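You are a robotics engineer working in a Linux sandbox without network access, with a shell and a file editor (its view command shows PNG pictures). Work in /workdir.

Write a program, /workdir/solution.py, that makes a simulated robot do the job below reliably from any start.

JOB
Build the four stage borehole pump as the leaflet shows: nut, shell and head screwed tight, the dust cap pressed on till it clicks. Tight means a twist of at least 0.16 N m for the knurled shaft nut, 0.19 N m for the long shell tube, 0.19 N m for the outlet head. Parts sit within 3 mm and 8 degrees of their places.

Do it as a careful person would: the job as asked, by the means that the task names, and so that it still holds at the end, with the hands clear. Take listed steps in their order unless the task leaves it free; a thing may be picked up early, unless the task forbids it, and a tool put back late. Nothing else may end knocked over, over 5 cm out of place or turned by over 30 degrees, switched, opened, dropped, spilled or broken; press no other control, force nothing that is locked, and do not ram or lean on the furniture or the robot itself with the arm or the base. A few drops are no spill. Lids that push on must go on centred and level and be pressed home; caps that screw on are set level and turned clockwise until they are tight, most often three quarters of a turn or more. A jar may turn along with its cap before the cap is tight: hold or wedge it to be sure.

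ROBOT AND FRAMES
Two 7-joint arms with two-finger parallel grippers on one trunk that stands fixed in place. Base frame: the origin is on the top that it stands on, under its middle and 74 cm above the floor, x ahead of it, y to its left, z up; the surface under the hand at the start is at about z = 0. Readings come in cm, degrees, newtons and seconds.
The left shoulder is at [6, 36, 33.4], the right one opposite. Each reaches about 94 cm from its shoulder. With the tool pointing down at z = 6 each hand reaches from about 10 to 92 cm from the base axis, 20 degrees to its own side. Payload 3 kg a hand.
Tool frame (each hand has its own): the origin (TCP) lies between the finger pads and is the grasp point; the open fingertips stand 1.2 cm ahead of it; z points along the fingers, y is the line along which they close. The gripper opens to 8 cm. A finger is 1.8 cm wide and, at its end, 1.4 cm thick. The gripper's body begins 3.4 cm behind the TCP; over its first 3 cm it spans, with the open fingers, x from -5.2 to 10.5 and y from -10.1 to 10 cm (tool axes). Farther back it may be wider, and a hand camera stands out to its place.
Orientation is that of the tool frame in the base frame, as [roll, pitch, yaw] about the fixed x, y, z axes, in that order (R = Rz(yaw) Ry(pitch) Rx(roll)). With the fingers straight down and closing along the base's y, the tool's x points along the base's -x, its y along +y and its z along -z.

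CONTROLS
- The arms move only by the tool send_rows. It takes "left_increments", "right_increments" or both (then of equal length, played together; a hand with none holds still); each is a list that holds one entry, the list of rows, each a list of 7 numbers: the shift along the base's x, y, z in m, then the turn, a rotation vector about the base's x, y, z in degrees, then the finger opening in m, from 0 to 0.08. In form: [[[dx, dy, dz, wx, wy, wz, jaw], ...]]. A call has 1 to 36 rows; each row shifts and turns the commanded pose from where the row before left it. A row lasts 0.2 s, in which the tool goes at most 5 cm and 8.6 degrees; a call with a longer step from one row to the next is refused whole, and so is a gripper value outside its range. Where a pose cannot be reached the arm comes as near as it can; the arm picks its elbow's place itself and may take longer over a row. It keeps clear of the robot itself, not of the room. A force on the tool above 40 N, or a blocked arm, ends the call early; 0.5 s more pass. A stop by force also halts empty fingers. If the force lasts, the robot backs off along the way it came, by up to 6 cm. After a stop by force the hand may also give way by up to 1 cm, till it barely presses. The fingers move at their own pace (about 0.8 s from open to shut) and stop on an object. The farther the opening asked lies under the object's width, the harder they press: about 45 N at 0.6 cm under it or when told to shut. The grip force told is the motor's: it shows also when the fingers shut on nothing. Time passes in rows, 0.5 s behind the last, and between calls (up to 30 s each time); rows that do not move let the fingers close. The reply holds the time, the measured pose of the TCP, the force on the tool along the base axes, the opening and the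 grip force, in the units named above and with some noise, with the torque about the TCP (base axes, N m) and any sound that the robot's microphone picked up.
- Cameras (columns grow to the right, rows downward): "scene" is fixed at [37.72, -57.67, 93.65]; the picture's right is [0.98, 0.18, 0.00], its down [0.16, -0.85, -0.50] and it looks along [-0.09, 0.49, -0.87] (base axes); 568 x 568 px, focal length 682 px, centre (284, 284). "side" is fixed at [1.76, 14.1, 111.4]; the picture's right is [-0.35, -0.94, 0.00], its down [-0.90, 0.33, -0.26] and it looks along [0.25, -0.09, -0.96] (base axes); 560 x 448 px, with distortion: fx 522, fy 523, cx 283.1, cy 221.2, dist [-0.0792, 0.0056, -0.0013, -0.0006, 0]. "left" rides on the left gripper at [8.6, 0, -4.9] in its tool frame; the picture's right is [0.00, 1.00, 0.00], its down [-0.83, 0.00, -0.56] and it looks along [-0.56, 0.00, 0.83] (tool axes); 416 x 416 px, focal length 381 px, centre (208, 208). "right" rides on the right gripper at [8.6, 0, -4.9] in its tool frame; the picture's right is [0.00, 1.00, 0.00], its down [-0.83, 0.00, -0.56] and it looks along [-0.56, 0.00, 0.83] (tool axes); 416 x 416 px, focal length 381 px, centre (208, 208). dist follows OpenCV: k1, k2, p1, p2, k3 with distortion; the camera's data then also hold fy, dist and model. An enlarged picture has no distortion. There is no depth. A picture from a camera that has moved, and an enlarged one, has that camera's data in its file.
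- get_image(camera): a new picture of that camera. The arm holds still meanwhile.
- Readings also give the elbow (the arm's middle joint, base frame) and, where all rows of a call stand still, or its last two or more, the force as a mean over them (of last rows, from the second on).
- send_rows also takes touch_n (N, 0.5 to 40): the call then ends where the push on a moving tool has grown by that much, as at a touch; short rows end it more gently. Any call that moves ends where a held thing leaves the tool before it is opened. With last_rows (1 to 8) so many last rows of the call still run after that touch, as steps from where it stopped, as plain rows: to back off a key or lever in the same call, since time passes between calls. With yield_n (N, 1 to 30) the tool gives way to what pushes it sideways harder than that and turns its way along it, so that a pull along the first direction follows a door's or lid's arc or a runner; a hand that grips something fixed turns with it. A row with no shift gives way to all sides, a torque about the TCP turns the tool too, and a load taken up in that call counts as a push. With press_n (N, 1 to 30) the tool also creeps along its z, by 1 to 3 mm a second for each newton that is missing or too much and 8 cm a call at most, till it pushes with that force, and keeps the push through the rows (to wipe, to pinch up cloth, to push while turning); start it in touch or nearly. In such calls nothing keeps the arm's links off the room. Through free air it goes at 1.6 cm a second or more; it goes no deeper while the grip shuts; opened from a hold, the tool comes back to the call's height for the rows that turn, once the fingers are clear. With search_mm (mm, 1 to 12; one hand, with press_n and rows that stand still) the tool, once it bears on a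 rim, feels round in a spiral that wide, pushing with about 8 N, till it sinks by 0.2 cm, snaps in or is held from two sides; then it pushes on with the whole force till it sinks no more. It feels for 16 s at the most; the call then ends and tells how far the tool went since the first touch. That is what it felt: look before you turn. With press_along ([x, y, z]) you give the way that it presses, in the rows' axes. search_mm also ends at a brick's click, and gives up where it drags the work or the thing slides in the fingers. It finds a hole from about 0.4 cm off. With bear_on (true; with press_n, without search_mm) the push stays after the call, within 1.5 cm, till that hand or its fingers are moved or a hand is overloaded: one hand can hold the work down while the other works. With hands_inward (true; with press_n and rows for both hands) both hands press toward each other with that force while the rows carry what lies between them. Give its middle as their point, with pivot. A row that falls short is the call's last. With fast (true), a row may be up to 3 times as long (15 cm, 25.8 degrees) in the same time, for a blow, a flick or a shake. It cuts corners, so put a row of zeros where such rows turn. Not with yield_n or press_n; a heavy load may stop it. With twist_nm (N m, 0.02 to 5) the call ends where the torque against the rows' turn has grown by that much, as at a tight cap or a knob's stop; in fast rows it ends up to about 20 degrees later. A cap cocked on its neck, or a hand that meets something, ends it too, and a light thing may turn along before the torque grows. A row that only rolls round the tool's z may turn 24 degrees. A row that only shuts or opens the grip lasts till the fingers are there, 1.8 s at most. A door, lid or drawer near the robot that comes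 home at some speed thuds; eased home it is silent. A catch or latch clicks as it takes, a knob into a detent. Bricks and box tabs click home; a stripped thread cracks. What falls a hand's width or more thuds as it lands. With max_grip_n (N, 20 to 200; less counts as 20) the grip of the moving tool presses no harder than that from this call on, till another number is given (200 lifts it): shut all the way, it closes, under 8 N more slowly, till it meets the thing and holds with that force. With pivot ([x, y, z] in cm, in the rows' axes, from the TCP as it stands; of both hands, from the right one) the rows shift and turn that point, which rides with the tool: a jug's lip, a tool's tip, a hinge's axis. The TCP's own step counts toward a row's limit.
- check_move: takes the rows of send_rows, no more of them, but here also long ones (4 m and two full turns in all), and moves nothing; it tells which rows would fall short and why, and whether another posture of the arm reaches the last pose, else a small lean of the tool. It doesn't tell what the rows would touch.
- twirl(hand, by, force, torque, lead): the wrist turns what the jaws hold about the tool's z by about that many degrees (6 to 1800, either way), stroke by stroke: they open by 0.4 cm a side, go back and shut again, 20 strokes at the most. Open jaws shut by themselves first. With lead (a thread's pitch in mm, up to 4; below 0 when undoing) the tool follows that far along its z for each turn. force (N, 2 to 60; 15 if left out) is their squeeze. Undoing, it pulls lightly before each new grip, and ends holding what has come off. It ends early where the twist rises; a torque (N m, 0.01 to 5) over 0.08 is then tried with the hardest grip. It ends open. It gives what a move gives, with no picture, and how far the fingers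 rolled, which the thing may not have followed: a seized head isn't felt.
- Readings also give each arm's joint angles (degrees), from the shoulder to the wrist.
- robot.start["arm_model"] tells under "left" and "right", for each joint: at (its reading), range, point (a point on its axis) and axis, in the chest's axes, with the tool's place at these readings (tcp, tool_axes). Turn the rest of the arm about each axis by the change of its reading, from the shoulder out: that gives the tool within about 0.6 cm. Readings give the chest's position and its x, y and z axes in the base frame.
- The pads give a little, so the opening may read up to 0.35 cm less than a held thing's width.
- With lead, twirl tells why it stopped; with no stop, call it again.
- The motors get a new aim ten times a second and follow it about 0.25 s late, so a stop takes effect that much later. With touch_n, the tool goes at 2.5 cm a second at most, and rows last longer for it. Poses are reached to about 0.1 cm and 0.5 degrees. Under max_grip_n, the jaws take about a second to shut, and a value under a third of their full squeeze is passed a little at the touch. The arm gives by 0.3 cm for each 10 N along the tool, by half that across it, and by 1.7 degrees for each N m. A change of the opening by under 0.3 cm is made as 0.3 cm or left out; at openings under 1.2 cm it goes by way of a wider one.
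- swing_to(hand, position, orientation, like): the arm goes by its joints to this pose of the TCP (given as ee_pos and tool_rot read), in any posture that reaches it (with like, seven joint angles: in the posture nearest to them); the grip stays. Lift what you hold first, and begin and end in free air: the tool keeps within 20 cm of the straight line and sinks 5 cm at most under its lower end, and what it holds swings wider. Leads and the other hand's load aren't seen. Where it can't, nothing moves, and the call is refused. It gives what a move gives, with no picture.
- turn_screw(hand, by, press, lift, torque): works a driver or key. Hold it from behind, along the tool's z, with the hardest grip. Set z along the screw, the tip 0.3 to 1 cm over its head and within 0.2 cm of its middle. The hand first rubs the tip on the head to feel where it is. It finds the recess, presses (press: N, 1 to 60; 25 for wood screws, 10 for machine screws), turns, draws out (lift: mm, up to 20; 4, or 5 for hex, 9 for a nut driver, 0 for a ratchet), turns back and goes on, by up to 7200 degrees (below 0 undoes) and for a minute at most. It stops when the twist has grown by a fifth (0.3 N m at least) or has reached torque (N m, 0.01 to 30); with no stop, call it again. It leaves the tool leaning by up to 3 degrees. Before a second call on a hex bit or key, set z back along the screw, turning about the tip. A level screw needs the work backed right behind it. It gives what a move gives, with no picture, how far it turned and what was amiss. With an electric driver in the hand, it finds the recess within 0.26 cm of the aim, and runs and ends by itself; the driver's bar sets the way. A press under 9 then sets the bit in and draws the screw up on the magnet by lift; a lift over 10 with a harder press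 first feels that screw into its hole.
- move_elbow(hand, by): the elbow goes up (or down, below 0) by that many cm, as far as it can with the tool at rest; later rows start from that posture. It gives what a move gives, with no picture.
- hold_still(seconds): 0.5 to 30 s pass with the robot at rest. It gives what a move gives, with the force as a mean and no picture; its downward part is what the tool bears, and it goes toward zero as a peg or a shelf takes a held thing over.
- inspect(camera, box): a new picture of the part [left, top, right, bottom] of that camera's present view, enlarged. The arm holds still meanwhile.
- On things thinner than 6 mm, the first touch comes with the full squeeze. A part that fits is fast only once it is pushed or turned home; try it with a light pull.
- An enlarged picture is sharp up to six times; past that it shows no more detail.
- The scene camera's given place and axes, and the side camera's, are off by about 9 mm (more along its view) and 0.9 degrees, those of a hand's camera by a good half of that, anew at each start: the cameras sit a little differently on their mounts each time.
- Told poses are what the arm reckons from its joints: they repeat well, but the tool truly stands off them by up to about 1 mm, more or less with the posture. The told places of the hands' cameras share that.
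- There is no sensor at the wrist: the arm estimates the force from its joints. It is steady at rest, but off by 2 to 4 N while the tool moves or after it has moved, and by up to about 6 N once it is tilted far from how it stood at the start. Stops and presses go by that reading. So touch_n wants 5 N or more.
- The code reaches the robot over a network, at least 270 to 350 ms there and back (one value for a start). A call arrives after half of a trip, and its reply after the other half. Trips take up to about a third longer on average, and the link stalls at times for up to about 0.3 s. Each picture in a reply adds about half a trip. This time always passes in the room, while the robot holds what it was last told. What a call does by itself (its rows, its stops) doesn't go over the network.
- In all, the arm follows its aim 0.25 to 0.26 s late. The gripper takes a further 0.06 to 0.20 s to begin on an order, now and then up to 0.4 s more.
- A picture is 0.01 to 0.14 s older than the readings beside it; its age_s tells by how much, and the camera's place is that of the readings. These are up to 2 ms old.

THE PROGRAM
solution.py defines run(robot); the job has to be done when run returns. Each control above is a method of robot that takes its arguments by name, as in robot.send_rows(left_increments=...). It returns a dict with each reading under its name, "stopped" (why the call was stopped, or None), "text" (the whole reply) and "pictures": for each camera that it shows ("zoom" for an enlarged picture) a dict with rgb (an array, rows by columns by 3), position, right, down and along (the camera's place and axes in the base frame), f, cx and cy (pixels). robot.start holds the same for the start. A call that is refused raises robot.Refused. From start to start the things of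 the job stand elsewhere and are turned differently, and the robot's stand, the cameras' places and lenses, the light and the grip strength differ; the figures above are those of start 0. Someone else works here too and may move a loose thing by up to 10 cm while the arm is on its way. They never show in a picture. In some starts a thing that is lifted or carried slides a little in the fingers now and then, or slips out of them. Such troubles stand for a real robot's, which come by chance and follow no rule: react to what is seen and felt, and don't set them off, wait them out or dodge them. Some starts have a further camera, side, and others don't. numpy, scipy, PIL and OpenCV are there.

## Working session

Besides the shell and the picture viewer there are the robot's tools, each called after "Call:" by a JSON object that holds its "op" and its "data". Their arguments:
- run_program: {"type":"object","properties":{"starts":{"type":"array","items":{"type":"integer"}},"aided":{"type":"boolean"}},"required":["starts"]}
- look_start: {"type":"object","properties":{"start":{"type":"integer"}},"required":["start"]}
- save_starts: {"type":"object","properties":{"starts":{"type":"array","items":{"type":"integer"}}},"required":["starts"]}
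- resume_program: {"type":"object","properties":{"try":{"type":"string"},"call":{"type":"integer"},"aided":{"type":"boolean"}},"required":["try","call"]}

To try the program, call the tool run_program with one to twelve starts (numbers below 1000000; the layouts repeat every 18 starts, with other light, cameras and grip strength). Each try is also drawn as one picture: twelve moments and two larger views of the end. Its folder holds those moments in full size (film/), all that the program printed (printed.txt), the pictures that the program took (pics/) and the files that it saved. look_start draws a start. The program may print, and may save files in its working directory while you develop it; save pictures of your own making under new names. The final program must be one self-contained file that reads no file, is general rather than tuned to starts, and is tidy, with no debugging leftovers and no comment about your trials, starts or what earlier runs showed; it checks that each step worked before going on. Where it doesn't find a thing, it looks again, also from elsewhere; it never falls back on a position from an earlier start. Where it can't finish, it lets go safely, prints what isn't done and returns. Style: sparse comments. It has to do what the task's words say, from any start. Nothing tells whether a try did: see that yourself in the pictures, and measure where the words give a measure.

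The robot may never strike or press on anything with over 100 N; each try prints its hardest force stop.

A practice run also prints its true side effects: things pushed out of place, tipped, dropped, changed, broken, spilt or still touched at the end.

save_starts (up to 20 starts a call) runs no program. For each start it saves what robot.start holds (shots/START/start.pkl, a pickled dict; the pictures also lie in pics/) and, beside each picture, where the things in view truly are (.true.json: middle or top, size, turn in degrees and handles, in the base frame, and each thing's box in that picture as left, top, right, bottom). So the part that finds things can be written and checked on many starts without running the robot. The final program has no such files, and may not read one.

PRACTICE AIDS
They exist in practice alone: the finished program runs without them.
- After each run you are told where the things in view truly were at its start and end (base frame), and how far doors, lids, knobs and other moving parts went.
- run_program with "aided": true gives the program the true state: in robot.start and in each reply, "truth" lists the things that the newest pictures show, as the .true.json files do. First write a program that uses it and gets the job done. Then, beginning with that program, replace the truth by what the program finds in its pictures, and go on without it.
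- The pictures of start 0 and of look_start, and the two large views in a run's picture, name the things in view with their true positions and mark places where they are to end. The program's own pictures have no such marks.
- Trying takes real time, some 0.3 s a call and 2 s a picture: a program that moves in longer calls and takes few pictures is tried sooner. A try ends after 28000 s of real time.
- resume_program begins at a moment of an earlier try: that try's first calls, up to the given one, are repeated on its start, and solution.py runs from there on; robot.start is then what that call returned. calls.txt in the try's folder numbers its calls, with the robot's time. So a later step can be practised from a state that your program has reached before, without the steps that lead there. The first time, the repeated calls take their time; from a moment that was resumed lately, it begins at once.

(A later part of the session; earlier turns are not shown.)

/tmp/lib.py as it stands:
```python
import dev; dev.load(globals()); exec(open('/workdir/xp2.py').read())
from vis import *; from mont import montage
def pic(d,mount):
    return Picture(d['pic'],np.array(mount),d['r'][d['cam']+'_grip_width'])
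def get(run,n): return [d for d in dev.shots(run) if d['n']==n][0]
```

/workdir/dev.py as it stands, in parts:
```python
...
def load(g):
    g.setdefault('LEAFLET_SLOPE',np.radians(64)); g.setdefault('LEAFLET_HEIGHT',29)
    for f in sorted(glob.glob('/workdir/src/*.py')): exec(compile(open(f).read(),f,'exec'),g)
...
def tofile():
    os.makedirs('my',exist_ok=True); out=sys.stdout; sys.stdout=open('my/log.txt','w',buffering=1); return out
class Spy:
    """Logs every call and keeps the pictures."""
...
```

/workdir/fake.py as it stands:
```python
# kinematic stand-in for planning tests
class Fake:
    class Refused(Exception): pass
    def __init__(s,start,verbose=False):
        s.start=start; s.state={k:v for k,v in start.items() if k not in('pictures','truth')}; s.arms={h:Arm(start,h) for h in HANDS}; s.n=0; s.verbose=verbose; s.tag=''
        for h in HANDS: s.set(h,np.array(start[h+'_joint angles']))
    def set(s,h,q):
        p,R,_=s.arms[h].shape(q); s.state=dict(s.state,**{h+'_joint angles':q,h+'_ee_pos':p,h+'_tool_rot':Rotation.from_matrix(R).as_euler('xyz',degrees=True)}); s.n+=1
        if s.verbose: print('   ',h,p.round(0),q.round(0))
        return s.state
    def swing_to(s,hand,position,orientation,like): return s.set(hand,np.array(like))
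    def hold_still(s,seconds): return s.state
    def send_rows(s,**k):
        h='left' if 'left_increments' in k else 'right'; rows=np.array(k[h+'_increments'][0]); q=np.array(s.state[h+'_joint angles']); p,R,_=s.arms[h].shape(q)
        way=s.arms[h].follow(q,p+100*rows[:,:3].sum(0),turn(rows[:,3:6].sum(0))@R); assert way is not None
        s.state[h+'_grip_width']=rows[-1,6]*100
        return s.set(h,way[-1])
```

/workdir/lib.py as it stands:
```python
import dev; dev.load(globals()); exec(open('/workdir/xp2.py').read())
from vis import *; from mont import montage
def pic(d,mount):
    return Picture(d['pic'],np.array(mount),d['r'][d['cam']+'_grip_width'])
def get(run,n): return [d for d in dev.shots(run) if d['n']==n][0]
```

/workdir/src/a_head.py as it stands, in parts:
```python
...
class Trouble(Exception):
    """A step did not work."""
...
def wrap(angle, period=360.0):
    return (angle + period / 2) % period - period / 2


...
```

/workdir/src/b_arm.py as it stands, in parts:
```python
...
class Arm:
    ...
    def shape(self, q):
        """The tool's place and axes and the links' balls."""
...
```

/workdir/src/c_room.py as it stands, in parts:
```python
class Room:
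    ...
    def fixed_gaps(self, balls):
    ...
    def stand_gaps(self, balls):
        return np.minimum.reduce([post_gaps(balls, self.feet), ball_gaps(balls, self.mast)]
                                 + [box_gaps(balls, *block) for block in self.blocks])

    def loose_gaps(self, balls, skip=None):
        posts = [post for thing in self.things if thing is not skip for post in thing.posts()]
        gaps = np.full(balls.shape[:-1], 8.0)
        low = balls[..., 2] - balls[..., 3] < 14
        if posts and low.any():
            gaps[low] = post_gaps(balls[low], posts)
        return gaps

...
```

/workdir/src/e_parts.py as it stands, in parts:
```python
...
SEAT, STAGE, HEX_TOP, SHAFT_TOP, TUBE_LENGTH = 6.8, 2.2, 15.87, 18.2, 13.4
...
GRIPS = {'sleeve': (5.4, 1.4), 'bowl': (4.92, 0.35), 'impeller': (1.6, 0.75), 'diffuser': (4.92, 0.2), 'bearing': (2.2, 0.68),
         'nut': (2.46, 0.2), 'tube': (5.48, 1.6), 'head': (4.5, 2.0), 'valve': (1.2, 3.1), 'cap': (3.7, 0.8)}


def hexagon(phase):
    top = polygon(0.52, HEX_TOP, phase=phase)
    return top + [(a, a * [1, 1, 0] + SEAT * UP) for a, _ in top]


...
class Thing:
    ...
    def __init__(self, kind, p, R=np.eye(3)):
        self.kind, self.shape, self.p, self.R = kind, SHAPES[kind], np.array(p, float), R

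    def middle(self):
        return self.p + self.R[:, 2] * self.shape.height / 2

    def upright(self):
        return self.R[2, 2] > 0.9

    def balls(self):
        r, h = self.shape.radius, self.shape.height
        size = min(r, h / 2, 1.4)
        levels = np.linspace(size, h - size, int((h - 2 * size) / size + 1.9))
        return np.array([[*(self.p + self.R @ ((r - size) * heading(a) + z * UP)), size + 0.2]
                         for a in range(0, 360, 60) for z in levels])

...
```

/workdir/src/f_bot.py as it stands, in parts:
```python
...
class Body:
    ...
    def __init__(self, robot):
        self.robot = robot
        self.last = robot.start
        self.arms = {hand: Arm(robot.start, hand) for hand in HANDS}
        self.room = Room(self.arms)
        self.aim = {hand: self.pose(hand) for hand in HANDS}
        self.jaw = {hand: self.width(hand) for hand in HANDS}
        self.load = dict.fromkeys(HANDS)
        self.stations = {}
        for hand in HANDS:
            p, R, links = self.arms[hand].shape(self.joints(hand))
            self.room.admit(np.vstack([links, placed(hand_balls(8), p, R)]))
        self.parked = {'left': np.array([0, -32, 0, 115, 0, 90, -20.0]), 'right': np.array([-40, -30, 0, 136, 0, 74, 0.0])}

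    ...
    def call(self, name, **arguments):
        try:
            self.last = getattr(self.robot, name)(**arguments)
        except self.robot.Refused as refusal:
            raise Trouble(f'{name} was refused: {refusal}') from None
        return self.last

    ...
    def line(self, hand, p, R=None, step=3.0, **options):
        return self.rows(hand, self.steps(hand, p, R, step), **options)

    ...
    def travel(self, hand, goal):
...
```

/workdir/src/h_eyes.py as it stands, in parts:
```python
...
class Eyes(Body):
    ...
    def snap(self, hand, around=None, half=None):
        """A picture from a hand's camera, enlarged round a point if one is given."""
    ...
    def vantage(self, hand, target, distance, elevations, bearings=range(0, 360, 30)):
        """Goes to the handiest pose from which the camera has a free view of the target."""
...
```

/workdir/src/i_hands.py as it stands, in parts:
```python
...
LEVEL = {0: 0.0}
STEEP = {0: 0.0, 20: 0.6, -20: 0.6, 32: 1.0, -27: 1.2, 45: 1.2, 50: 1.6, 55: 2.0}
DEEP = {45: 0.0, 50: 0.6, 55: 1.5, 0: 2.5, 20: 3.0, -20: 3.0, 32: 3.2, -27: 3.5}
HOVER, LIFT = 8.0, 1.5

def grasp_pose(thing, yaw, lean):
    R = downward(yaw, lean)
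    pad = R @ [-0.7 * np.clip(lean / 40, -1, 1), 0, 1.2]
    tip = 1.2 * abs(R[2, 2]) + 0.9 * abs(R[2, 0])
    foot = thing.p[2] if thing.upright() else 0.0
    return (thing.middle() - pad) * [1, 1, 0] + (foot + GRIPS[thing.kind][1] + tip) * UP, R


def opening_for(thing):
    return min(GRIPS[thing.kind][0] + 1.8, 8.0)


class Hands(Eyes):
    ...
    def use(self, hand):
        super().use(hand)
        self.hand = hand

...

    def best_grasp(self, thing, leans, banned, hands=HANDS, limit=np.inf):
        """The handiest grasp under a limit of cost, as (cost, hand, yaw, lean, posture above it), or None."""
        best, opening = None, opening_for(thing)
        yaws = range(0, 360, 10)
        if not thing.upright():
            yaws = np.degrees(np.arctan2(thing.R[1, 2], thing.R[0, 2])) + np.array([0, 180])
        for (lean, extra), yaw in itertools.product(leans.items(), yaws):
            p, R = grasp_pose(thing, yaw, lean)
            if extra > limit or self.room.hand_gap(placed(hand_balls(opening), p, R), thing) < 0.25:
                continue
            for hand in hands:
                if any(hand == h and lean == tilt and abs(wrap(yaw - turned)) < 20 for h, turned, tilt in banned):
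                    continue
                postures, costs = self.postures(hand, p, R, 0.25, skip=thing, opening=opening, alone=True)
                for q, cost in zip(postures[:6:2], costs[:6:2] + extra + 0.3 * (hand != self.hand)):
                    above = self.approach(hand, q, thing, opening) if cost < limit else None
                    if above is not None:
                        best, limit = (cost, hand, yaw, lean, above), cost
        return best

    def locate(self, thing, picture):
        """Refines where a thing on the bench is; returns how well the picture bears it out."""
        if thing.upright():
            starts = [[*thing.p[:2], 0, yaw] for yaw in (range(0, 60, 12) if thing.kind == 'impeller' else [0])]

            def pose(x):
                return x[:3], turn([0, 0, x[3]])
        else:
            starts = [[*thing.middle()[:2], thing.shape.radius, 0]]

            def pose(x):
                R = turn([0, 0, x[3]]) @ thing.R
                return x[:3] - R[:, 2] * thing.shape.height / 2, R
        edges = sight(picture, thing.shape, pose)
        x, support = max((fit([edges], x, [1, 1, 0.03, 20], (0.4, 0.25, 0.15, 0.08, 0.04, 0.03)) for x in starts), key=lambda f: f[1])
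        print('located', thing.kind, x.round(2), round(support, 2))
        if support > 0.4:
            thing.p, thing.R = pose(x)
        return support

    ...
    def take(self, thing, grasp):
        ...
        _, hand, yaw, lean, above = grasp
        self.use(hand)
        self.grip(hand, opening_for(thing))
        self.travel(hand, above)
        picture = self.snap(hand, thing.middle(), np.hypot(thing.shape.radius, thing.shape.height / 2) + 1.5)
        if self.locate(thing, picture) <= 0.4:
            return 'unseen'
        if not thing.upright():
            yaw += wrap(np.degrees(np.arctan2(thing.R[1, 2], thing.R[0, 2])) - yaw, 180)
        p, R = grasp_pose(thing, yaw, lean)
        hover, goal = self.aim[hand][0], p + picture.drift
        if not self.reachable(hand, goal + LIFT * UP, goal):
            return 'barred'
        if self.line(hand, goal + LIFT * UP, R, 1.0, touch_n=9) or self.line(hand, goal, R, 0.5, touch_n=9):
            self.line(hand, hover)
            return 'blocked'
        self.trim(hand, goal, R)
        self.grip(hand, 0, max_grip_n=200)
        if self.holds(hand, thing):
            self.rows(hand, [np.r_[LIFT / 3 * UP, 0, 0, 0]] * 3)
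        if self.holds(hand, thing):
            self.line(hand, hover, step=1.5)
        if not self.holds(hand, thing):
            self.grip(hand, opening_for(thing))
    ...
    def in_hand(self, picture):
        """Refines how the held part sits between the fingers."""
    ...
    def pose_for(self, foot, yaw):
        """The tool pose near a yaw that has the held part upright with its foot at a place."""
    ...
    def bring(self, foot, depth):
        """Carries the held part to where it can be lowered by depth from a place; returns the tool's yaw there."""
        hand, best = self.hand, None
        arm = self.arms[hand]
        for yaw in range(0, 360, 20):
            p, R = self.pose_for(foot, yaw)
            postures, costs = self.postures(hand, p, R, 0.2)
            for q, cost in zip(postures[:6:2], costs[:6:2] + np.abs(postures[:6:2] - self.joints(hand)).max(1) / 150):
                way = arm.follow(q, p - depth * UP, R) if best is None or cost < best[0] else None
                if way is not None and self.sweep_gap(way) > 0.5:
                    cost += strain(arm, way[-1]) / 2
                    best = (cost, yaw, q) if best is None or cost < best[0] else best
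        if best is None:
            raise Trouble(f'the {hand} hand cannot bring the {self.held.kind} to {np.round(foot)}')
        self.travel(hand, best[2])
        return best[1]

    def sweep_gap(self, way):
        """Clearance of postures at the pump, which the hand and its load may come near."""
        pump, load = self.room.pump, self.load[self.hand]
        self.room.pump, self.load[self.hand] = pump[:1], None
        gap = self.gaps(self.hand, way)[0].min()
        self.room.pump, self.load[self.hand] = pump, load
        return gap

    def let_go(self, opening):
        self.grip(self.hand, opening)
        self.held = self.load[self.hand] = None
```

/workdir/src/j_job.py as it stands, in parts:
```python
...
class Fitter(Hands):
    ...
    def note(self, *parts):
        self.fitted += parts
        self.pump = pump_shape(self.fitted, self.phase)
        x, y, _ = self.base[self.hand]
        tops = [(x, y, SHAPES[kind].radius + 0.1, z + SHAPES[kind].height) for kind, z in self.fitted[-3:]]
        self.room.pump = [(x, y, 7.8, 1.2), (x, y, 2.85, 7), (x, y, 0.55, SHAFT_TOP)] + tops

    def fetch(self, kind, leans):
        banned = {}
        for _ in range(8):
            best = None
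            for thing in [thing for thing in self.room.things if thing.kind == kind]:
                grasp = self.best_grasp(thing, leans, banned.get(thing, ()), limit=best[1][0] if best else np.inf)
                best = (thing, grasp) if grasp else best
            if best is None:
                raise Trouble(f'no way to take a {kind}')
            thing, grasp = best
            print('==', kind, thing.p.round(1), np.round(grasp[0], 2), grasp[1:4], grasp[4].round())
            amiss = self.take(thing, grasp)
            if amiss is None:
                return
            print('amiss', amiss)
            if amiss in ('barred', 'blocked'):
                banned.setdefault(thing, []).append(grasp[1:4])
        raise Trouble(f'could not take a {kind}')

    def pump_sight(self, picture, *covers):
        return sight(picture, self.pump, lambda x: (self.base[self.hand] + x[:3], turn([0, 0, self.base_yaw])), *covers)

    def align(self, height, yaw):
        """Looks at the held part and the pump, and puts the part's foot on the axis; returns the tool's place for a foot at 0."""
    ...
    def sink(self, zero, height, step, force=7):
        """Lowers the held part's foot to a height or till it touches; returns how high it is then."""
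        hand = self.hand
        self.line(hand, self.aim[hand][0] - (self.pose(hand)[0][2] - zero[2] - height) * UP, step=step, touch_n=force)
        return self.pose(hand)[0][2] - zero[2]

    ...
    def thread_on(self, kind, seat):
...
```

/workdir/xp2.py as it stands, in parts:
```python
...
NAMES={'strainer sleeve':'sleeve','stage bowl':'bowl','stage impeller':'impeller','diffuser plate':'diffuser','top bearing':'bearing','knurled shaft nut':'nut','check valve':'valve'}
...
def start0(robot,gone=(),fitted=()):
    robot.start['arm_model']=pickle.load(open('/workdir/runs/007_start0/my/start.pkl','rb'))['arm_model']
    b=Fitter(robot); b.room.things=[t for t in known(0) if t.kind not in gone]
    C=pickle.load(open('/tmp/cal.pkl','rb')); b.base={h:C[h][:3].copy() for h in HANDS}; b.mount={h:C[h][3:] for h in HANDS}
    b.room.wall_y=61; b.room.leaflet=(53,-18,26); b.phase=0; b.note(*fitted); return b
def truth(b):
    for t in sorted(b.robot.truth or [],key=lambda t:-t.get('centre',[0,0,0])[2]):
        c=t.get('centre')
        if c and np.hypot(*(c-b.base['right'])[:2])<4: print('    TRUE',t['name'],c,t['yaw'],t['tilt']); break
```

View /workdir/v/a.png

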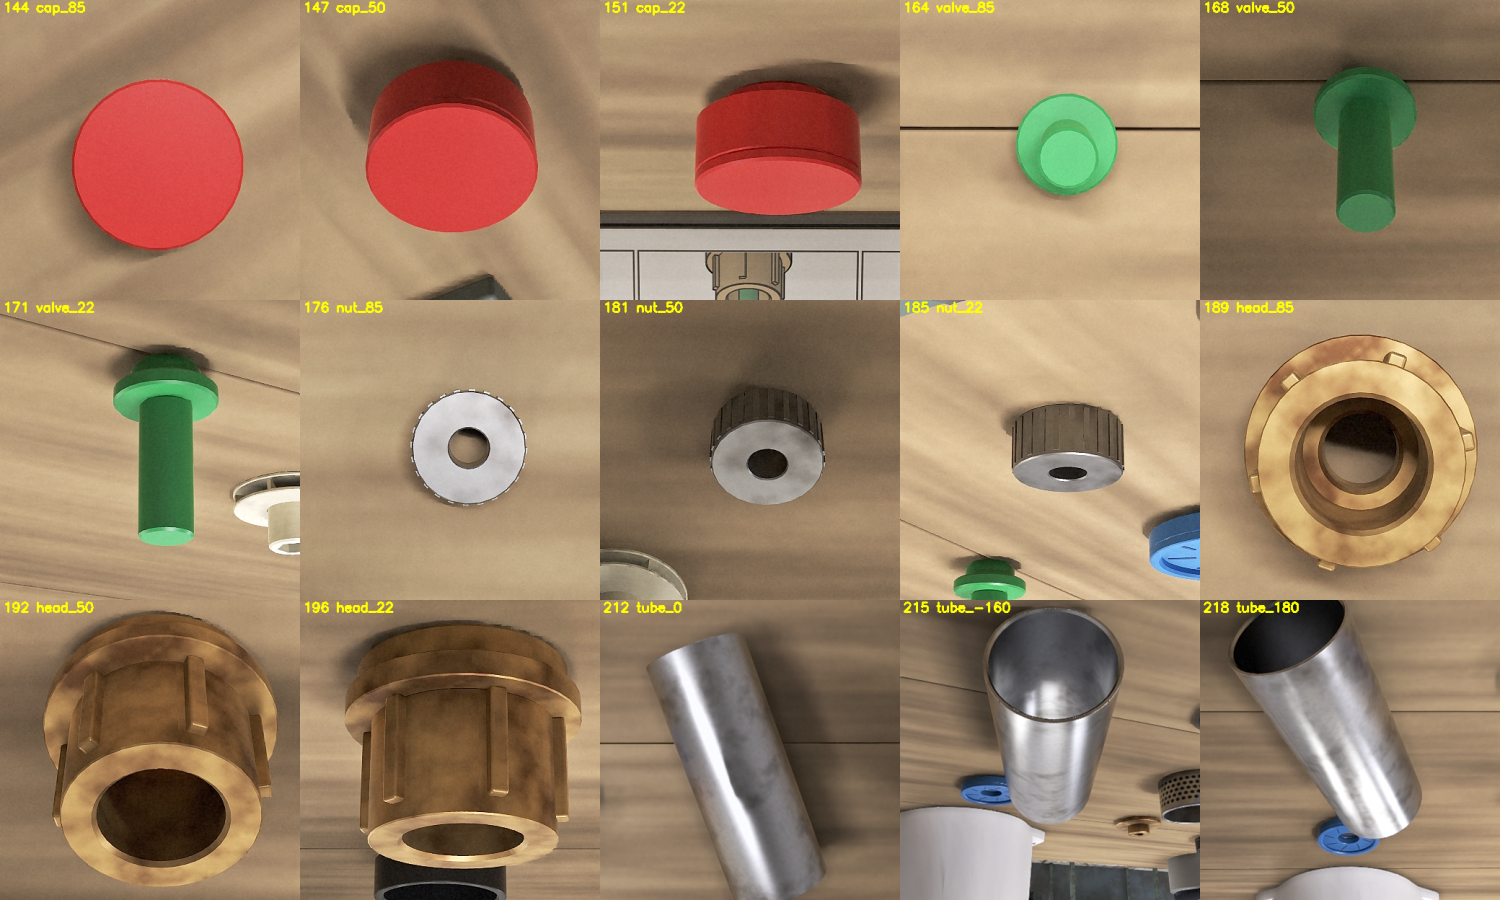

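```bash
cd /workdir; python3 - <<'E'
import re
p='src/i_hands.py'; s=open(p).read()
s=s.replace('''    foot = thing.p[2] if thing.upright() else 0.0
    return (thing.middle() - pad) * [1, 1, 0] + (foot + GRIPS[thing.kind][1] + tip) * UP, R
''','''    if thing.upright():
        return (thing.middle() - pad) * [1, 1, 0] + (thing.p[2] + GRIPS[thing.kind][1] + tip) * UP, R
    at = thing.p + max(thing.shape.height - 1.4, thing.shape.height / 2) * thing.R[:, 2]
    return at + max(tip + 0.2 - at[2], 0.1) * UP, R
''')
s=s.replace('''        yaws = range(0, 360, 10)
        if not thing.upright():
            yaws = np.degrees(np.arctan2(thing.R[1, 2], thing.R[0, 2])) + np.array([0, 180])
        for (lean, extra), yaw in itertools.product(leans.items(), yaws):
''','''        ways = itertools.product(leans.items(), range(0, 360, 10))
        if not thing.upright():
            ways = [((lean, extra), thing.bearing() + 180 * (lean <= 0)) for lean, extra in LYING.items()]
        for (lean, extra), yaw in ways:
''')
s=s.replace('''yaw += wrap(np.degrees(np.arctan2(thing.R[1, 2], thing.R[0, 2])) - yaw, 180)''','''yaw += wrap(thing.bearing() - yaw, 180)''')
s=s.replace('''HOVER, LIFT''','''LYING = {45: 0.0, 35: 0.5, -25: 0.3, -12: 0.8, 0: 1.5}
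HOVER, LIFT''',1)
s+='''    def stand_up(self):
        """Stands the held part on a free place of the bench."""
        hand, thing = self.hand, self.held
        spots = np.array([[x, y, 0.0] for x in range(22, 50, 4) for y in range(-44, 45, 4)])
        balls = np.column_stack([spots + 3 * UP, np.full(len(spots), thing.shape.radius)])
        free = np.minimum.reduce([self.room.loose_gaps(balls), self.room.fixed_gaps(balls) - 4, self.room.stand_gaps(balls) - 8])
        handy = np.minimum(free, 8) - np.linalg.norm(spots - [38, 0.6 * self.arms[hand].shoulder[1], 0], axis=1) / 6
        for spot in spots[[i for i in np.argsort(-handy) if free[i] > 3][:12]]:
            try:
                yaw = self.bring(spot + 5 * UP, 5)
                break
            except Trouble:
                continue
        else:
            raise Trouble(f'no place to stand the {thing.kind}')
        self.in_hand(self.snap(hand))
        p, R = self.pose_for(spot, yaw)
        self.line(hand, p + UP, R)
        self.line(hand, p - 0.5 * UP, R, 0.2, touch_n=6)
        self.let_go(opening_for(thing))
        self.line(hand, p + 0.5 * UP)
        self.line(hand, p + 3 * UP - 6 * R[:, 2])
        thing.p, thing.R = spot, np.eye(3)
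        self.room.things.append(thing)


'''
s=s.replace("self.held = self.load[self.hand] = None\n\n\n    def stand_up","self.held = self.load[self.hand] = None\n\n    def stand_up")
open(p,'w').write(s)
p='src/e_parts.py'; s=open(p).read()
s=s.replace('''    def balls(self):''','''    def bearing(self):
        return np.degrees(np.arctan2(self.R[1, 2], self.R[0, 2]))

    def balls(self):''')
s=s.replace("'tube': (5.48, 1.6)","'tube': (5.48, TUBE_LENGTH - 2.6)")
open(p,'w').write(s)
E
cat >> xp2.py <<'E'
def refresh(b,thing):
    T=[t for t in b.robot.truth or [] if NAMES.get(t['name'])==thing.kind and t['centre'][2]<3]
    T=[t for t in T if not any(o is not thing and np.hypot(*(o.p[:2]-t['centre'][:2]))<1 for o in b.room.things)]
    if T:
        t=min(T,key=lambda t:np.hypot(*(thing.p[:2]-t['centre'][:2]))); thing.p=np.array([*t['centre'][:2],0]); print('refreshed',thing.p)
_take=Hands.take
def take(self,thing,grasp):
    a=_take(self,thing,grasp)
    if a=='unseen':
        self.vantage(self.hand,thing.p,40,(80,70,60)); self.snap(self.hand); refresh(self,thing)
    return a
Hands.take=take
def resume0(robot,n,used=()):
    b=start0(robot); b.base,b.mount,b.base_yaw,b.phase=pickle.load(open('/workdir/runs/020_start0/cal.pkl','rb'))
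    b.room.things=[t for t in b.room.things if not any(np.hypot(*(t.p[:2]-u))<1 for u in used)]
    b.note(*STACK[:n]); return b
def top(b):
    for t in sorted(b.robot.truth or [],key=lambda t:-t.get('centre',[0,0,0])[2])[:3]: print('    TRUE',t)
E
grep "^==" runs/020_start0/my/log.txt | head -12
cat > solution.py <<'E'
import sys; sys.path.insert(0,'/workdir')
import dev; dev.load(globals()); exec(open('/workdir/xp2.py').read())
def run(robot):
    con=dev.tofile(); robot=dev.Spy(robot,calls=700,seconds=1500)
    used=[[float(v) for v in l.split('[')[1].split(']')[0].split()[:2]] for l in open('/workdir/runs/020_start0/my/log.txt') if l.startswith('==')][:9]
    b=resume0(robot,8,used); b.hand='left'; print([(t.kind,t.p) for t in b.room.things])
    for kind,seat in STACK[8:]:
        robot.tag=kind; b.thread_on(kind,seat); truth(b)
    robot.tag='nut'
    b.fetch('nut',LEVEL); h=b.hand
    yaw=b.bring(b.base[h]+(SHAFT_TOP+3)*UP,4.5); zero=b.align(SHAFT_TOP+.5,yaw)
    print('reached',b.sink(zero,17,.15,6))
    b.snap(h); top(b)
    for i in range(4):
        r=b.call('twirl',hand=h,by=1080,force=15,torque=0.22,lead=1.25); print(r['text']); print('z',b.pose(h)[0]-zero); b.snap(h); top(b)
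        if r['stopped']: break
E
```

```text
== sleeve [25.7 20.9  0. ] 0.54 ('right', 50, 45) [ 60.  67.  12.  47.   3. 110.  19.]
== bowl [35.1 14.2  0. ] 1.15 ('right', 100, 45) [ 70.  58.   1.  67. -21.  96. -24.]
== impeller [47.3 -5.7  0. ] 0.02 ('right', 350, 0) [ 37.  18.  -0. 135.   0.  27.  46.]
== diffuser [ 41.3 -17.5   0. ] 0.83 ('right', 50, 45) [ 35.  32.  -1. 114. -11.  78.  -9.]
== bowl [11.4 -8.1  0. ] 1.38 ('right', 10, 45) [-15.  29.  64. 153.   5.  49.  39.]
== bowl [11.3 -8.1  0.1] 1.36 ('right', 10, 45) [-16.  29.  64. 153.   5.  49.  39.]
== impeller [ 27.2 -25.3   0. ] 0.57 ('left', 280, 0) [ 72.  35.  -1. 105.   1.  40. -10.]
== diffuser [36.2 25.2  0. ] 0.57 ('left', 340, 45) [ 20.  24.   0. 128.  -0.  72.  -0.]
== bowl [11.3  6.8  0. ] 2.58 ('left', 350, 45) [-12.  29.  62. 151.   6.  49.  39.]
== impeller [ 37.9 -36.4   0. ] 0.65 ('left', 110, 20) [  66.   48.    1.   88.    2.   24. -186.]
== impeller [ 37.9 -36.5   0. ] 0.65 ('left', 110, 20) [  65.   48.    1.   88.    2.   24. -186.]
== impeller [ 37.9 -36.5   0. ] 0.65 ('left', 110, 20) [  65.   48.    1.   88.    2.   24. -186.]
```

Call:
{"op": "resume_program", "data": {"try": "020_start0", "call": 275, "aided": true}}

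```text
start 0: the program crashed; ended at 761 s after 140 calls; force stops 0; side effects: none; picture: runs/021_start0/film.png
truly, at the start (base frame, cm): strainer sleeve middle [25.7, 20.9, 1.4], turned -80.0 degrees; stage bowl middle [11.4, -8.1, 0.8], turned 74.0 degrees; stage impeller middle [47.3, -5.7, 0.9], turned 15.0 degrees; diffuser plate middle [19.4, 36.0, 0.5], turned 58.0 degrees; stage bowl middle [27.6, 3.3, 0.8], turned -58.0 degrees; stage impeller middle [37.9, -36.4, 0.9], turned -25.0 degrees; diffuser plate middle [36.2, 25.2, 0.5], turned 114.0 degrees; stage bowl middle [35.1, 14.2, 0.8], turned 64.0 degrees; stage impeller middle [27.2, -25.3, 0.9], turned 167.0 degrees; diffuser plate middle [3.7, -21.6, 0.5], turned -147.0 degrees; stage bowl middle [11.3, 6.8, 0.8], turned -146.0 degrees; stage impeller middle [35.0, -4.5, 0.9], turned -165.0 degrees; diffuser plate middle [41.3, -17.5, 0.5], turned -23.0 degrees; top bearing middle [14.0, 19.0, 0.7], turned 58.0 degrees; check valve middle [32.7, -17.5, 2.1], turned -96.0 degrees; knurled shaft nut middle [40.8, -8.4, 0.6], turned -108.0 degrees
truly, at the end (base frame, cm): strainer sleeve middle [38.5, 4.0, 4.4], turned -68.0 degrees; stage bowl middle [38.6, 4.1, 9.8], turned 132.0 degrees; stage impeller middle [38.5, 4.0, 8.2], turned 29.0 degrees; diffuser plate middle [19.4, 36.0, 0.5], turned 58.0 degrees; stage bowl middle [38.5, 4.0, 14.1], turned -38.0 degrees; stage impeller middle [38.5, 4.0, 12.6], turned 31.0 degrees; diffuser plate middle [38.5, 4.0, 10.8], turned 94.0 degrees; stage bowl middle [38.5, 4.0, 7.6], turned 24.0 degrees; stage impeller middle [38.5, 4.0, 10.4], turned -148.0 degrees; diffuser plate middle [38.6, 3.9, 13.0], turned -62.0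 degrees; stage bowl middle [38.5, 4.0, 11.9], turned -176.0 degrees; stage impeller middle [38.5, 4.0, 14.8], turned -150.0 degrees; diffuser plate middle [38.5, 4.1, 8.7], turned -14.0 degrees; top bearing middle [14.0, 19.0, 0.7], turned 58.0 degrees; check valve middle [32.7, -17.5, 2.1], turned -96.0 degrees; knurled shaft nut middle [40.8, -8.4, 0.6], turned -108.0 degrees
Traceback (most recent call last):
  File "solution.py", line 8, in run
    robot.tag=kind; b.thread_on(kind,seat); truth(b)
                    ~~~~~~~~~~~^^^^^^^^^^^
  File "/workdir/src/j_job.py", line 94, in thread_on
    self.fetch(kind, DEEP if seat < 11.5 and kind != 'impeller' else STEEP)
    ~~~~~~~~~~^^^^^^^^^^^^^^^^^^^^^^^^^^^^^^^^^^^^^^^^^^^^^^^^^^^^^^^^^^^^^
  File "/workdir/src/j_job.py", line 27, in fetch
    raise Trouble(f'no way to take a {kind}')
<run_path>.Trouble: no way to take a diffuser
```

```bash
cd /workdir; grep -v "^  \[\|>> stopped in\|   loose\|^located" runs/021_start0/my/log.txt | cut -c1-220 | tail -50; tail -2 runs/021_start0/calls.txt
```

```text
[('diffuser', array([19.4, 36. ,  0. ])), ('bowl', array([27.6,  3.3,  0. ])), ('impeller', array([ 37.9, -36.4,   0. ])), ('diffuser', array([  3.7, -21.6,   0. ])), ('impeller', array([35. , -4.5,  0. ])), ('bearing', 
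== impeller [ 37.9 -36.4   0. ] 0.65 ('left', 110, 20) [  66.   48.    1.   88.    2.   24. -186.]
amiss lost
== impeller [ 37.9 -36.4   0. ] 0.65 ('left', 110, 20) [  66.   48.    1.   88.    2.   24. -186.]
refreshed [ 47.1 -34.    0. ]
amiss unseen
== impeller [ 47.1 -34.    0. ] 0.32 ('right', 290, 0) [  4.   6.  -1. 154.   0.  20.  73.]
in hand impeller [ 0.06 -0.03 -0.03 -0.04  0.02  0.61] 0.6
pump [ 0.01 -0.02 -0.  ] 0.63
lowered impeller seat 11.7 low 13.4 at 13.46 False
measured impeller [ 0.02 -0.   -0.01  0.   -0.    0.01 -0.77  0.22  0.47] 0.59
    TRUE stage impeller [38.5, 4.0, 12.6] 32.0 0
== diffuser [  3.7 -21.6   0. ] 2.12 ('left', 240, -20) [ 60.  26.  28. 137.  -3.   4. -33.]
in hand diffuser [-0.03 -0.03 -0.05 -0.07 -0.04 -0.04] 0.68
pump [-0.02  0.07  0.01] 0.57
lowered diffuser seat 12.6 low 13.6 at 13.62 False
measured diffuser [ 0.04  0.02  0.01  0.05 -0.08 -0.01  0.03 -0.25 -0.13] 0.7
    TRUE diffuser plate [38.6, 3.9, 13.1] -62.0 0
== bowl [27.6  3.3  0. ] 0.44 ('left', 20, 0) [ 57.   5.  -1. 158.   0.  18.  76.]
in hand bowl [ 0.01 -0.03 -0.17 -0.11 -0.27 -0.  ] 0.64
pump [ 0.02 -0.02  0.01] 0.58
lowered bowl seat 13.4 low 13.9 at 13.97 False
measured bowl [ 0.03  0.01  0.01  0.02 -0.05 -0.02  0.11  0.04  0.12] 0.71
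    TRUE stage bowl [38.5, 4.0, 14.1] -38.0 0
== impeller [35.  -4.5  0. ] 2.04 ('right', 70, 0) [ 46.   8.   1. 151.  -0.  21. -22.]
in hand impeller [ 0.09 -0.03 -0.16  0.03  0.88 -0.  ] 0.56
pump [ 0.06 -0.03 -0.01] 0.62
lowered impeller seat 13.9 low 14.8 at 14.82 False
measured impeller [ 0.04 -0.02 -0.04 -0.03  0.01  0.01 -0.56 -0.03  1.14] 0.61
    TRUE stage impeller [38.5, 4.0, 14.8] -150.0 0
== diffuser [19.4 36.   0. ] 4.02 ('right', 140, -27) [ 45.  51.  34.  95.   1.  32. -74.]
amiss barred
414 760.2 s inspect
415 761.0 s check_move
```

```bash
cd /workdir; tail -14 runs/021_start0/my/log.txt | cut -c1-330; grep -A12 "== diffuser \[19.4" runs/019_start0/my/log.txt | cut -c1-250 | head -40
```

```text
  [132] 748.0 hold_still r  {'seconds': 0.5} -> [39.07, 3.17, 24.23] [-180.0, -0.1, -50.1] F[1.2, -0.8, -2.5] Tz0.27 w2.78 0.1
  [133] inspect right impeller
measured impeller [ 0.04 -0.02 -0.04 -0.03  0.01  0.01 -0.56 -0.03  1.14] 0.61
    TRUE stage impeller [38.5, 4.0, 14.8] -150.0 0
== diffuser [19.4 36.   0. ] 4.02 ('right', 140, -27) [ 45.  51.  34.  95.   1.  32. -74.]
  [134] 751.5 send_rows r n1 d[0.0, 0.0, 0.0] w[0.0, 0.0, 0.0] j6.7  -> [39.07, 3.17, 24.23] [-180.0, -0.1, -50.1] F[1.3, -0.8, -2.4] Tz0.26 w6.7 0.0
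  [135] 754.1 send_rows r n5 d[-0.03, 0.0, 12.01] w[0.0, 0.1, -0.2] j6.7  -> [39.04, 3.09, 36.22] [-180.0, -0.1, -50.1] F[1.8, -2.4, -3.2] Tz0.23 w6.7 0.1
  [136] 756.4 swing_to r dq 1  -> [26.16, 20.72, 10.95] [179.8, 26.7, -40.0] F[1.9, -0.8, -1.7] Tz0.26 w6.7 0.2
  [137] 758.4 send_rows r n5 d[-4.4, 13.29, -2.0] w[-0.0, 0.0, 0.0] j6.7  -> [21.78, 34.02, 8.98] [179.9, 27.0, -40.0] F[2.2, -2.3, -0.7] Tz0.22 w6.7 0.1
  [138] 759.8 hold_still r  {'seconds': 0.5} -> [21.77, 34.01, 8.96] [179.9, 27.1, -40.0] F[2.5, -1.9, -0.6] Tz0.37 w6.7 0.1
  [139] inspect right diffuser
located diffuser [19.36 35.94  0.03  4.22] 0.64
  [140] check right hand would fall short: row 1 (row 1: the arm would meet the robot's body; short by 1.2 cm and 0.0 degrees; another posture of the arm reaches the last pose)
amiss barred
== diffuser [19.4 36.   0. ] 4.02 ('right', 140, -27) [ 45.  51.  34.  95.   1.  32. -74.]
  [349] 596.1 send_rows r n1 d[0.0, 0.0, 0.0] w[0.0, 0.0, 0.0] j6.7  -> [38.36, 4.15, 22.71] [-179.8, -1.3, -103.8] F[1.1, 0.6, -1.3] Tz0.12 w6.76 0.1
  [350] 598.1 send_rows r n3 d[0.0, 0.04, 8.08] w[-0.3, -0.1, -0.3] j6.7  -> [38.32, 4.15, 30.77] [-179.6, -1.6, -104.3] F[0.1, -1.0, -1.0] Tz0.13 w6.76 0.1
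  [351] 600.6 swing_to r dq 1  -> [26.12, 20.78, 16.97] [179.8, 26.9, -40.1] F[1.5, -1.3, -1.9] Tz0.22 w6.76 0.0
  [352] 602.7 send_rows r n6 d[-4.4, 13.29, -8.0] w[-0.0, 0.0, -0.0] j6.7  -> [21.91, 34.03, 8.95] [179.7, 26.8, -40.3] F[1.5, -1.9, -1.0] Tz0.26 w6.76 0.0
  [353] 604.1 hold_still r  {'seconds': 0.5} -> [21.82, 34.03, 8.97] [179.8, 26.9, -40.2] F[1.4, -1.6, -1.3] Tz0.32 w6.76 0.0
  [354] inspect right diffuser
located diffuser [19.38 35.95 -0.04  4.17] 0.67
  [355] check every row is in reach
  [356] 610.3 send_rows r n7 d[-2.18, 1.86, -5.82] w[-0.0, 0.0, 0.0] j6.7 {'touch_n': 9} -> [19.71, 35.87, 3.43] [179.8, 26.9, -40.2] F[1.6, -1.0, -0.1] Tz0.23 w6.76 0.1
  [357] 611.8 send_rows r n3 d[0.0, -0.0, -1.5] w[0.0, 0.0, -0.0] j6.7 {'touch_n': 9} -> [19.64, 35.89, 1.92] [179.8, 26.9, -40.2] F[1.7, -1.1, -0.3] Tz0.19 w6.76 0.0
  [358] 612.9 send_rows r n1 d[-0.05, -0.01, -0.22] w[0.2, -0.0, 0.1] j6.7  -> [19.63, 35.88, 1.71] [179.8, 26.9, -40.2] F[2.1, -0.8, -0.7] Tz0.34 w6.76 0.0
  [359] 614.0 send_rows r n1 d[-0.05, 0.0, -0.05] w[0.2, -0.0, 0.1] j6.7  -> [19.59, 35.84, 1.63] [-179.9, 27.3, -40.0] F[2.4, -0.7, -1.1] Tz0.48 w6.76 0.1
```

```bash
cd /workdir; python3 - <<'E'
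p='src/j_job.py'; s=open(p).read()
old=s[s.index("    def fetch(self"):s.index("    def pump_sight")]
new='''    def choose(self, things, leans):
        best = None
        for thing in things:
            grasp = self.best_grasp(thing, leans, limit=best[1][0] if best else np.inf)
            best = (thing, grasp) if grasp else best
        return best

    def make_room(self, wanted, leans):
        """Puts a neighbour aside that is in the way of the hand."""
        things = self.room.things

        def apart(thing):
            return min(np.linalg.norm(thing.middle() - other.middle()) for other in wanted)

        near = sorted((thing for thing in things if thing not in wanted and apart(thing) < 22), key=apart)
        for gone in [[thing] for thing in near] + [near[:count] for count in range(2, len(near) + 1)]:
            self.room.things = [thing for thing in things if thing not in gone]
            helps = self.choose(wanted, leans)
            self.room.things = things
            choice = helps and self.choose(gone, STEEP)
            if choice:
                print('== aside', choice[0].kind, choice[0].p.round(1), choice[1][:4])
                if self.take(*choice) is None:
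                    self.stand_up(helps[0].p)
                return
        raise Trouble(f'no way to take the {wanted[0].kind}')

    def fetch(self, kind, leans):
        for _ in range(10):
            wanted = [thing for thing in self.room.things if thing.kind == kind]
            choice = self.choose(wanted, leans)
            if choice is None:
                self.make_room(wanted, leans)
                continue
            thing, grasp = choice
            print('==', kind, thing.p.round(1), np.round(grasp[0], 2), grasp[1:4], grasp[4].round())
            lying = not thing.upright()
            amiss = self.take(thing, grasp)
            if amiss is None and not lying:
                return
            if amiss is None:
                self.stand_up()
            print('amiss', amiss)
        raise Trouble(f'could not take a {kind}')

'''
s=s.replace(old,new); open(p,'w').write(s)
p='src/i_hands.py'; s=open(p).read()
s=s.replace("def best_grasp(self, thing, leans, banned, hands=HANDS, limit=np.inf):","def best_grasp(self, thing, leans, limit=np.inf):")
s=s.replace("for hand in hands:","for hand in HANDS:").replace("for h, turned, tilt in banned)","for h, turned, tilt in thing.failed)")
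s=s.replace("""            return 'barred'""","""            thing.failed.append(grasp[1:4])
            return 'barred'""").replace("""            return 'blocked'""","""            thing.failed.append(grasp[1:4])
            return 'blocked'""")
s=s.replace("def stand_up(self):","def stand_up(self, avoid=None):").replace('''        handy = np.minimum(free''','''        if avoid is not None:
            free = np.minimum(free, np.linalg.norm(spots - avoid, axis=1) - 20)
        handy = np.minimum(free''')
s=s.replace("thing.p, thing.R = spot, np.eye(3)","thing.p, thing.R, thing.failed = spot, np.eye(3), []")
s=s.replace('''        if not thing.upright():
            ways = [((lean, extra), thing.bearing() + 180 * (lean <= 0)) for lean, extra in LYING.items()]
''','''        if not thing.upright():
            ways = [((lean, extra), thing.bearing() + 180 * (lean <= 0)) for lean, extra in LYING.items()]
''')
open(p,'w').write(s)
p='src/e_parts.py'; s=open(p).read()
s=s.replace("np.array(p, float), R\n","np.array(p, float), R\n        self.failed = []\n")
s=s.replace('''    def balls(self):''','''    def swap_ends(self):
        self.p, self.R = self.p + self.shape.height * self.R[:, 2], self.R * [1, -1, -1]

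    def balls(self):''')
open(p,'w').write(s)
p='src/j_job.py'; s=open(p).read()
s=s.replace('''            grasp = self.best_grasp(thing, leans, limit=best[1][0] if best else np.inf)
            best = (thing, grasp) if grasp else best
''','''            grasp = self.best_grasp(thing, leans, best[1][0] if best else np.inf)
            best = (thing, grasp) if grasp else best
            if thing.kind in EITHER_WAY and not thing.upright():
                thing.swap_ends()
                grasp = self.best_grasp(thing, leans, best[1][0] if best else np.inf)
                best = (thing, grasp) if grasp else best
                if not grasp:
                    thing.swap_ends()
''')
open(p,'w').write(s)
p='src/e_parts.py'; s=open(p).read()
s=s.replace("\n\n\ndef hexagon","\nEITHER_WAY = ('tube', 'sleeve', 'nut')\n\n\ndef hexagon")
open(p,'w').write(s)
E
cat > /tmp/t.py <<'E'
exec(open('/tmp/lib.py').read()); exec(open('fake.py').read())
import time
st=pickle.load(open('runs/007_start0/my/start.pkl','rb'))
b=resume0(Fake(st,True),12); b.room.things=[t for t in b.room.things if t.kind in('tube','head','cap','bearing','nut','valve') or abs(t.p[0]-19.4)<.1]
tube=[t for t in b.room.things if t.kind=='tube'][0]
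t0=time.time(); c=b.choose([tube],STEEP); print(c[1],tube.p,tube.bearing(),time.time()-t0)
_,h,yaw,lean,ab=c[1]; b.use(h); b.travel(h,ab); p,R=grasp_pose(tube,yaw,lean); b.room.things.remove(tube); tube.p,tube.R=(tube.p-p)@R,R.T@tube.R; b.held,b.load[h]=tube,tube.balls(); print(tube.p,tube.R)
for spot in ([38,-20,0],[38,25,0],[30,-30,0]):
  try: t0=time.time(); print(b.bring(np.array(spot)+5*UP,5),time.time()-t0, b.last[h+'_tool_rot'])
  except Trouble as e: print(e)
E
python3 - < /tmp/t.py
```

```text
    left [54. 29. 45.] [  4. -14.   3. 116.   1.  77.   8.]
    right [ 52. -20.  40.] [ 12. -14.   6. 123.   2.  70.  18.]
(np.float64(0.7096001479434118), 'left', np.float64(19.999999999999996), 45, array([ -8.12,  22.89,  -1.18, 128.02,   8.26,  73.79,   5.03])) [27.9  34.06  2.74] 19.999999999999996 0.10232877731323242
    right [ 36. -61.  42.] [-40. -30.   0. 136.   0.  74.   0.]
    left [43. 40.  9.] [ -4.  23.  -5. 128.  10.  74.   4.]
[ 8.41 -0.    8.56] [[-0.71 -0.   -0.71]
 [-0.    1.   -0.  ]
 [ 0.71 -0.   -0.71]]
    left [54. 17. 40.] [ 22.  -7.  -0. 117.  -0.  70. -70.]
    left [ 38. -20.  17.] [  47.   56.   10.   57.   16.  105. -146.]
160 1.7110295295715332 [-180.   45.  -20.]
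    left [38. 25. 33.] [  15.   -6.    4.  126.   -0.  105. -181.]
    left [38. 25. 17.] [  15.    8.    4.  135.   -1.   82. -180.]
160 0.9319071769714355 [-180.   45.  -20.]
    left [45. 23. 26.] [  15.   10.    4.  116.   -1.   99. -180.]
    left [ 30. -30.  17.] [  34.   63.   45.   63.    1.   84. -114.]
180 0.783954381942749 [180.  45.  -0.]
```

```bash
cd /workdir; python3 - <<'E'
p='src/i_hands.py'; s=open(p).read()
s=s.replace("self.room.pump, self.load[self.hand] = pump[:1], None","self.room.pump, self.load[self.hand] = pump[:1] if at_pump else pump, None")
s=s.replace("def sweep_gap(self, way):","def sweep_gap(self, way, at_pump):").replace("self.sweep_gap(way) > 0.5","self.sweep_gap(way, foot[2] > HEX_TOP) > 0.5")
open(p,'w').write(s)
E
sed -n 404,410p runs/021_start0/calls.txt
cat > solution.py <<'E'
import sys; sys.path.insert(0,'/workdir')
import dev; dev.load(globals()); exec(open('/workdir/xp2.py').read())
def run(robot):
    con=dev.tofile(); robot=dev.Spy(robot,calls=700,seconds=1500)
    b=resume0(robot,12); b.room.things=[t for t in b.room.things if t.kind in('tube','head','cap','bearing','nut','valve') or abs(t.p[0]-19.4)<.1]
    b.hand='right'
    [t for t in b.room.things if t.kind=='diffuser'][0].failed.append(('right',140,-27))
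    for kind,seat in STACK[12:]:
        robot.tag=kind; b.thread_on(kind,seat); truth(b)
    robot.tag='nut'
    b.fetch('nut',LEVEL); h=b.hand
    yaw=b.bring(b.base[h]+(SHAFT_TOP+3)*UP,4.5); zero=b.align(SHAFT_TOP+.5,yaw)
    print('reached',b.sink(zero,17,.15,6))
    b.snap(h); top(b)
    for i in range(4):
        r=b.call('twirl',hand=h,by=1080,force=15,torque=0.22,lead=1.25); print('z',b.pose(h)[0]-zero); b.snap(h); top(b)
        if r['stopped']: break
E
```

```text
404 743.2 s hold_still
405 743.6 s inspect
406 746.6 s swing_to
407 748.0 s hold_still
408 748.4 s inspect
409 751.5 s send_rows
410 754.1 s send_rows
```

Call:
{"op": "resume_program", "data": {"try": "021_start0", "call": 408, "aided": true}}

```text
start 0: the program ran to its end; ended at 1145 s after 134 calls; force stops 0; side effects: none; picture: runs/022_start0/film.png
truly, at the start (base frame, cm): strainer sleeve middle [25.7, 20.9, 1.4], turned -80.0 degrees; stage bowl middle [11.4, -8.1, 0.8], turned 74.0 degrees; stage impeller middle [47.3, -5.7, 0.9], turned 15.0 degrees; diffuser plate middle [19.4, 36.0, 0.5], turned 58.0 degrees; stage bowl middle [27.6, 3.3, 0.8], turned -58.0 degrees; stage impeller middle [37.9, -36.4, 0.9], turned -25.0 degrees; diffuser plate middle [36.2, 25.2, 0.5], turned 114.0 degrees; stage bowl middle [35.1, 14.2, 0.8], turned 64.0 degrees; stage impeller middle [27.2, -25.3, 0.9], turned 167.0 degrees; diffuser plate middle [3.7, -21.6, 0.5], turned -147.0 degrees; stage bowl middle [11.3, 6.8, 0.8], turned -146.0 degrees; stage impeller middle [35.0, -4.5, 0.9], turned -165.0 degrees; diffuser plate middle [41.3, -17.5, 0.5], turned -23.0 degrees; top bearing middle [14.0, 19.0, 0.7], turned 58.0 degrees; check valve middle [32.7,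 -17.5, 2.1], turned -96.0 degrees; knurled shaft nut middle [40.8, -8.4, 0.6], turned -108.0 degrees
truly, at the end (base frame, cm): strainer sleeve middle [38.5, 4.0, 4.4], turned -68.0 degrees; stage bowl middle [38.6, 4.1, 9.8], turned 132.0 degrees; diffuser plate middle [38.5, 4.0, 15.2], turned 115.0 degrees; stage bowl middle [38.6, 4.0, 14.1], turned -38.0 degrees; stage impeller middle [38.5, 4.0, 12.6], turned 32.0 degrees; diffuser plate middle [38.5, 4.0, 10.8], turned 94.0 degrees; stage bowl middle [38.5, 4.0, 7.6], turned 24.0 degrees; diffuser plate middle [38.5, 4.0, 13.0], turned -67.0 degrees; stage bowl middle [38.5, 4.0, 11.9], turned -176.0 degrees; diffuser plate middle [38.5, 4.1, 8.7], turned -14.0 degrees; top bearing middle [38.5, 4.0, 16.2], turned 109.0 degrees; check valve middle [32.7, -17.5, 2.1], turned -96.0 degrees; knurled shaft nut middle [38.5, 4.0, 17.7], turned -114.0 degrees; long shell tube middle [45.9, 43.9, 6.7], turned 0.0 degrees; outlet head middle [26.9, -8.9, 2.1], turned 41.0 degrees; dust cap middle [45.8, 14.8, 1.1], turned 10.0 degrees
```

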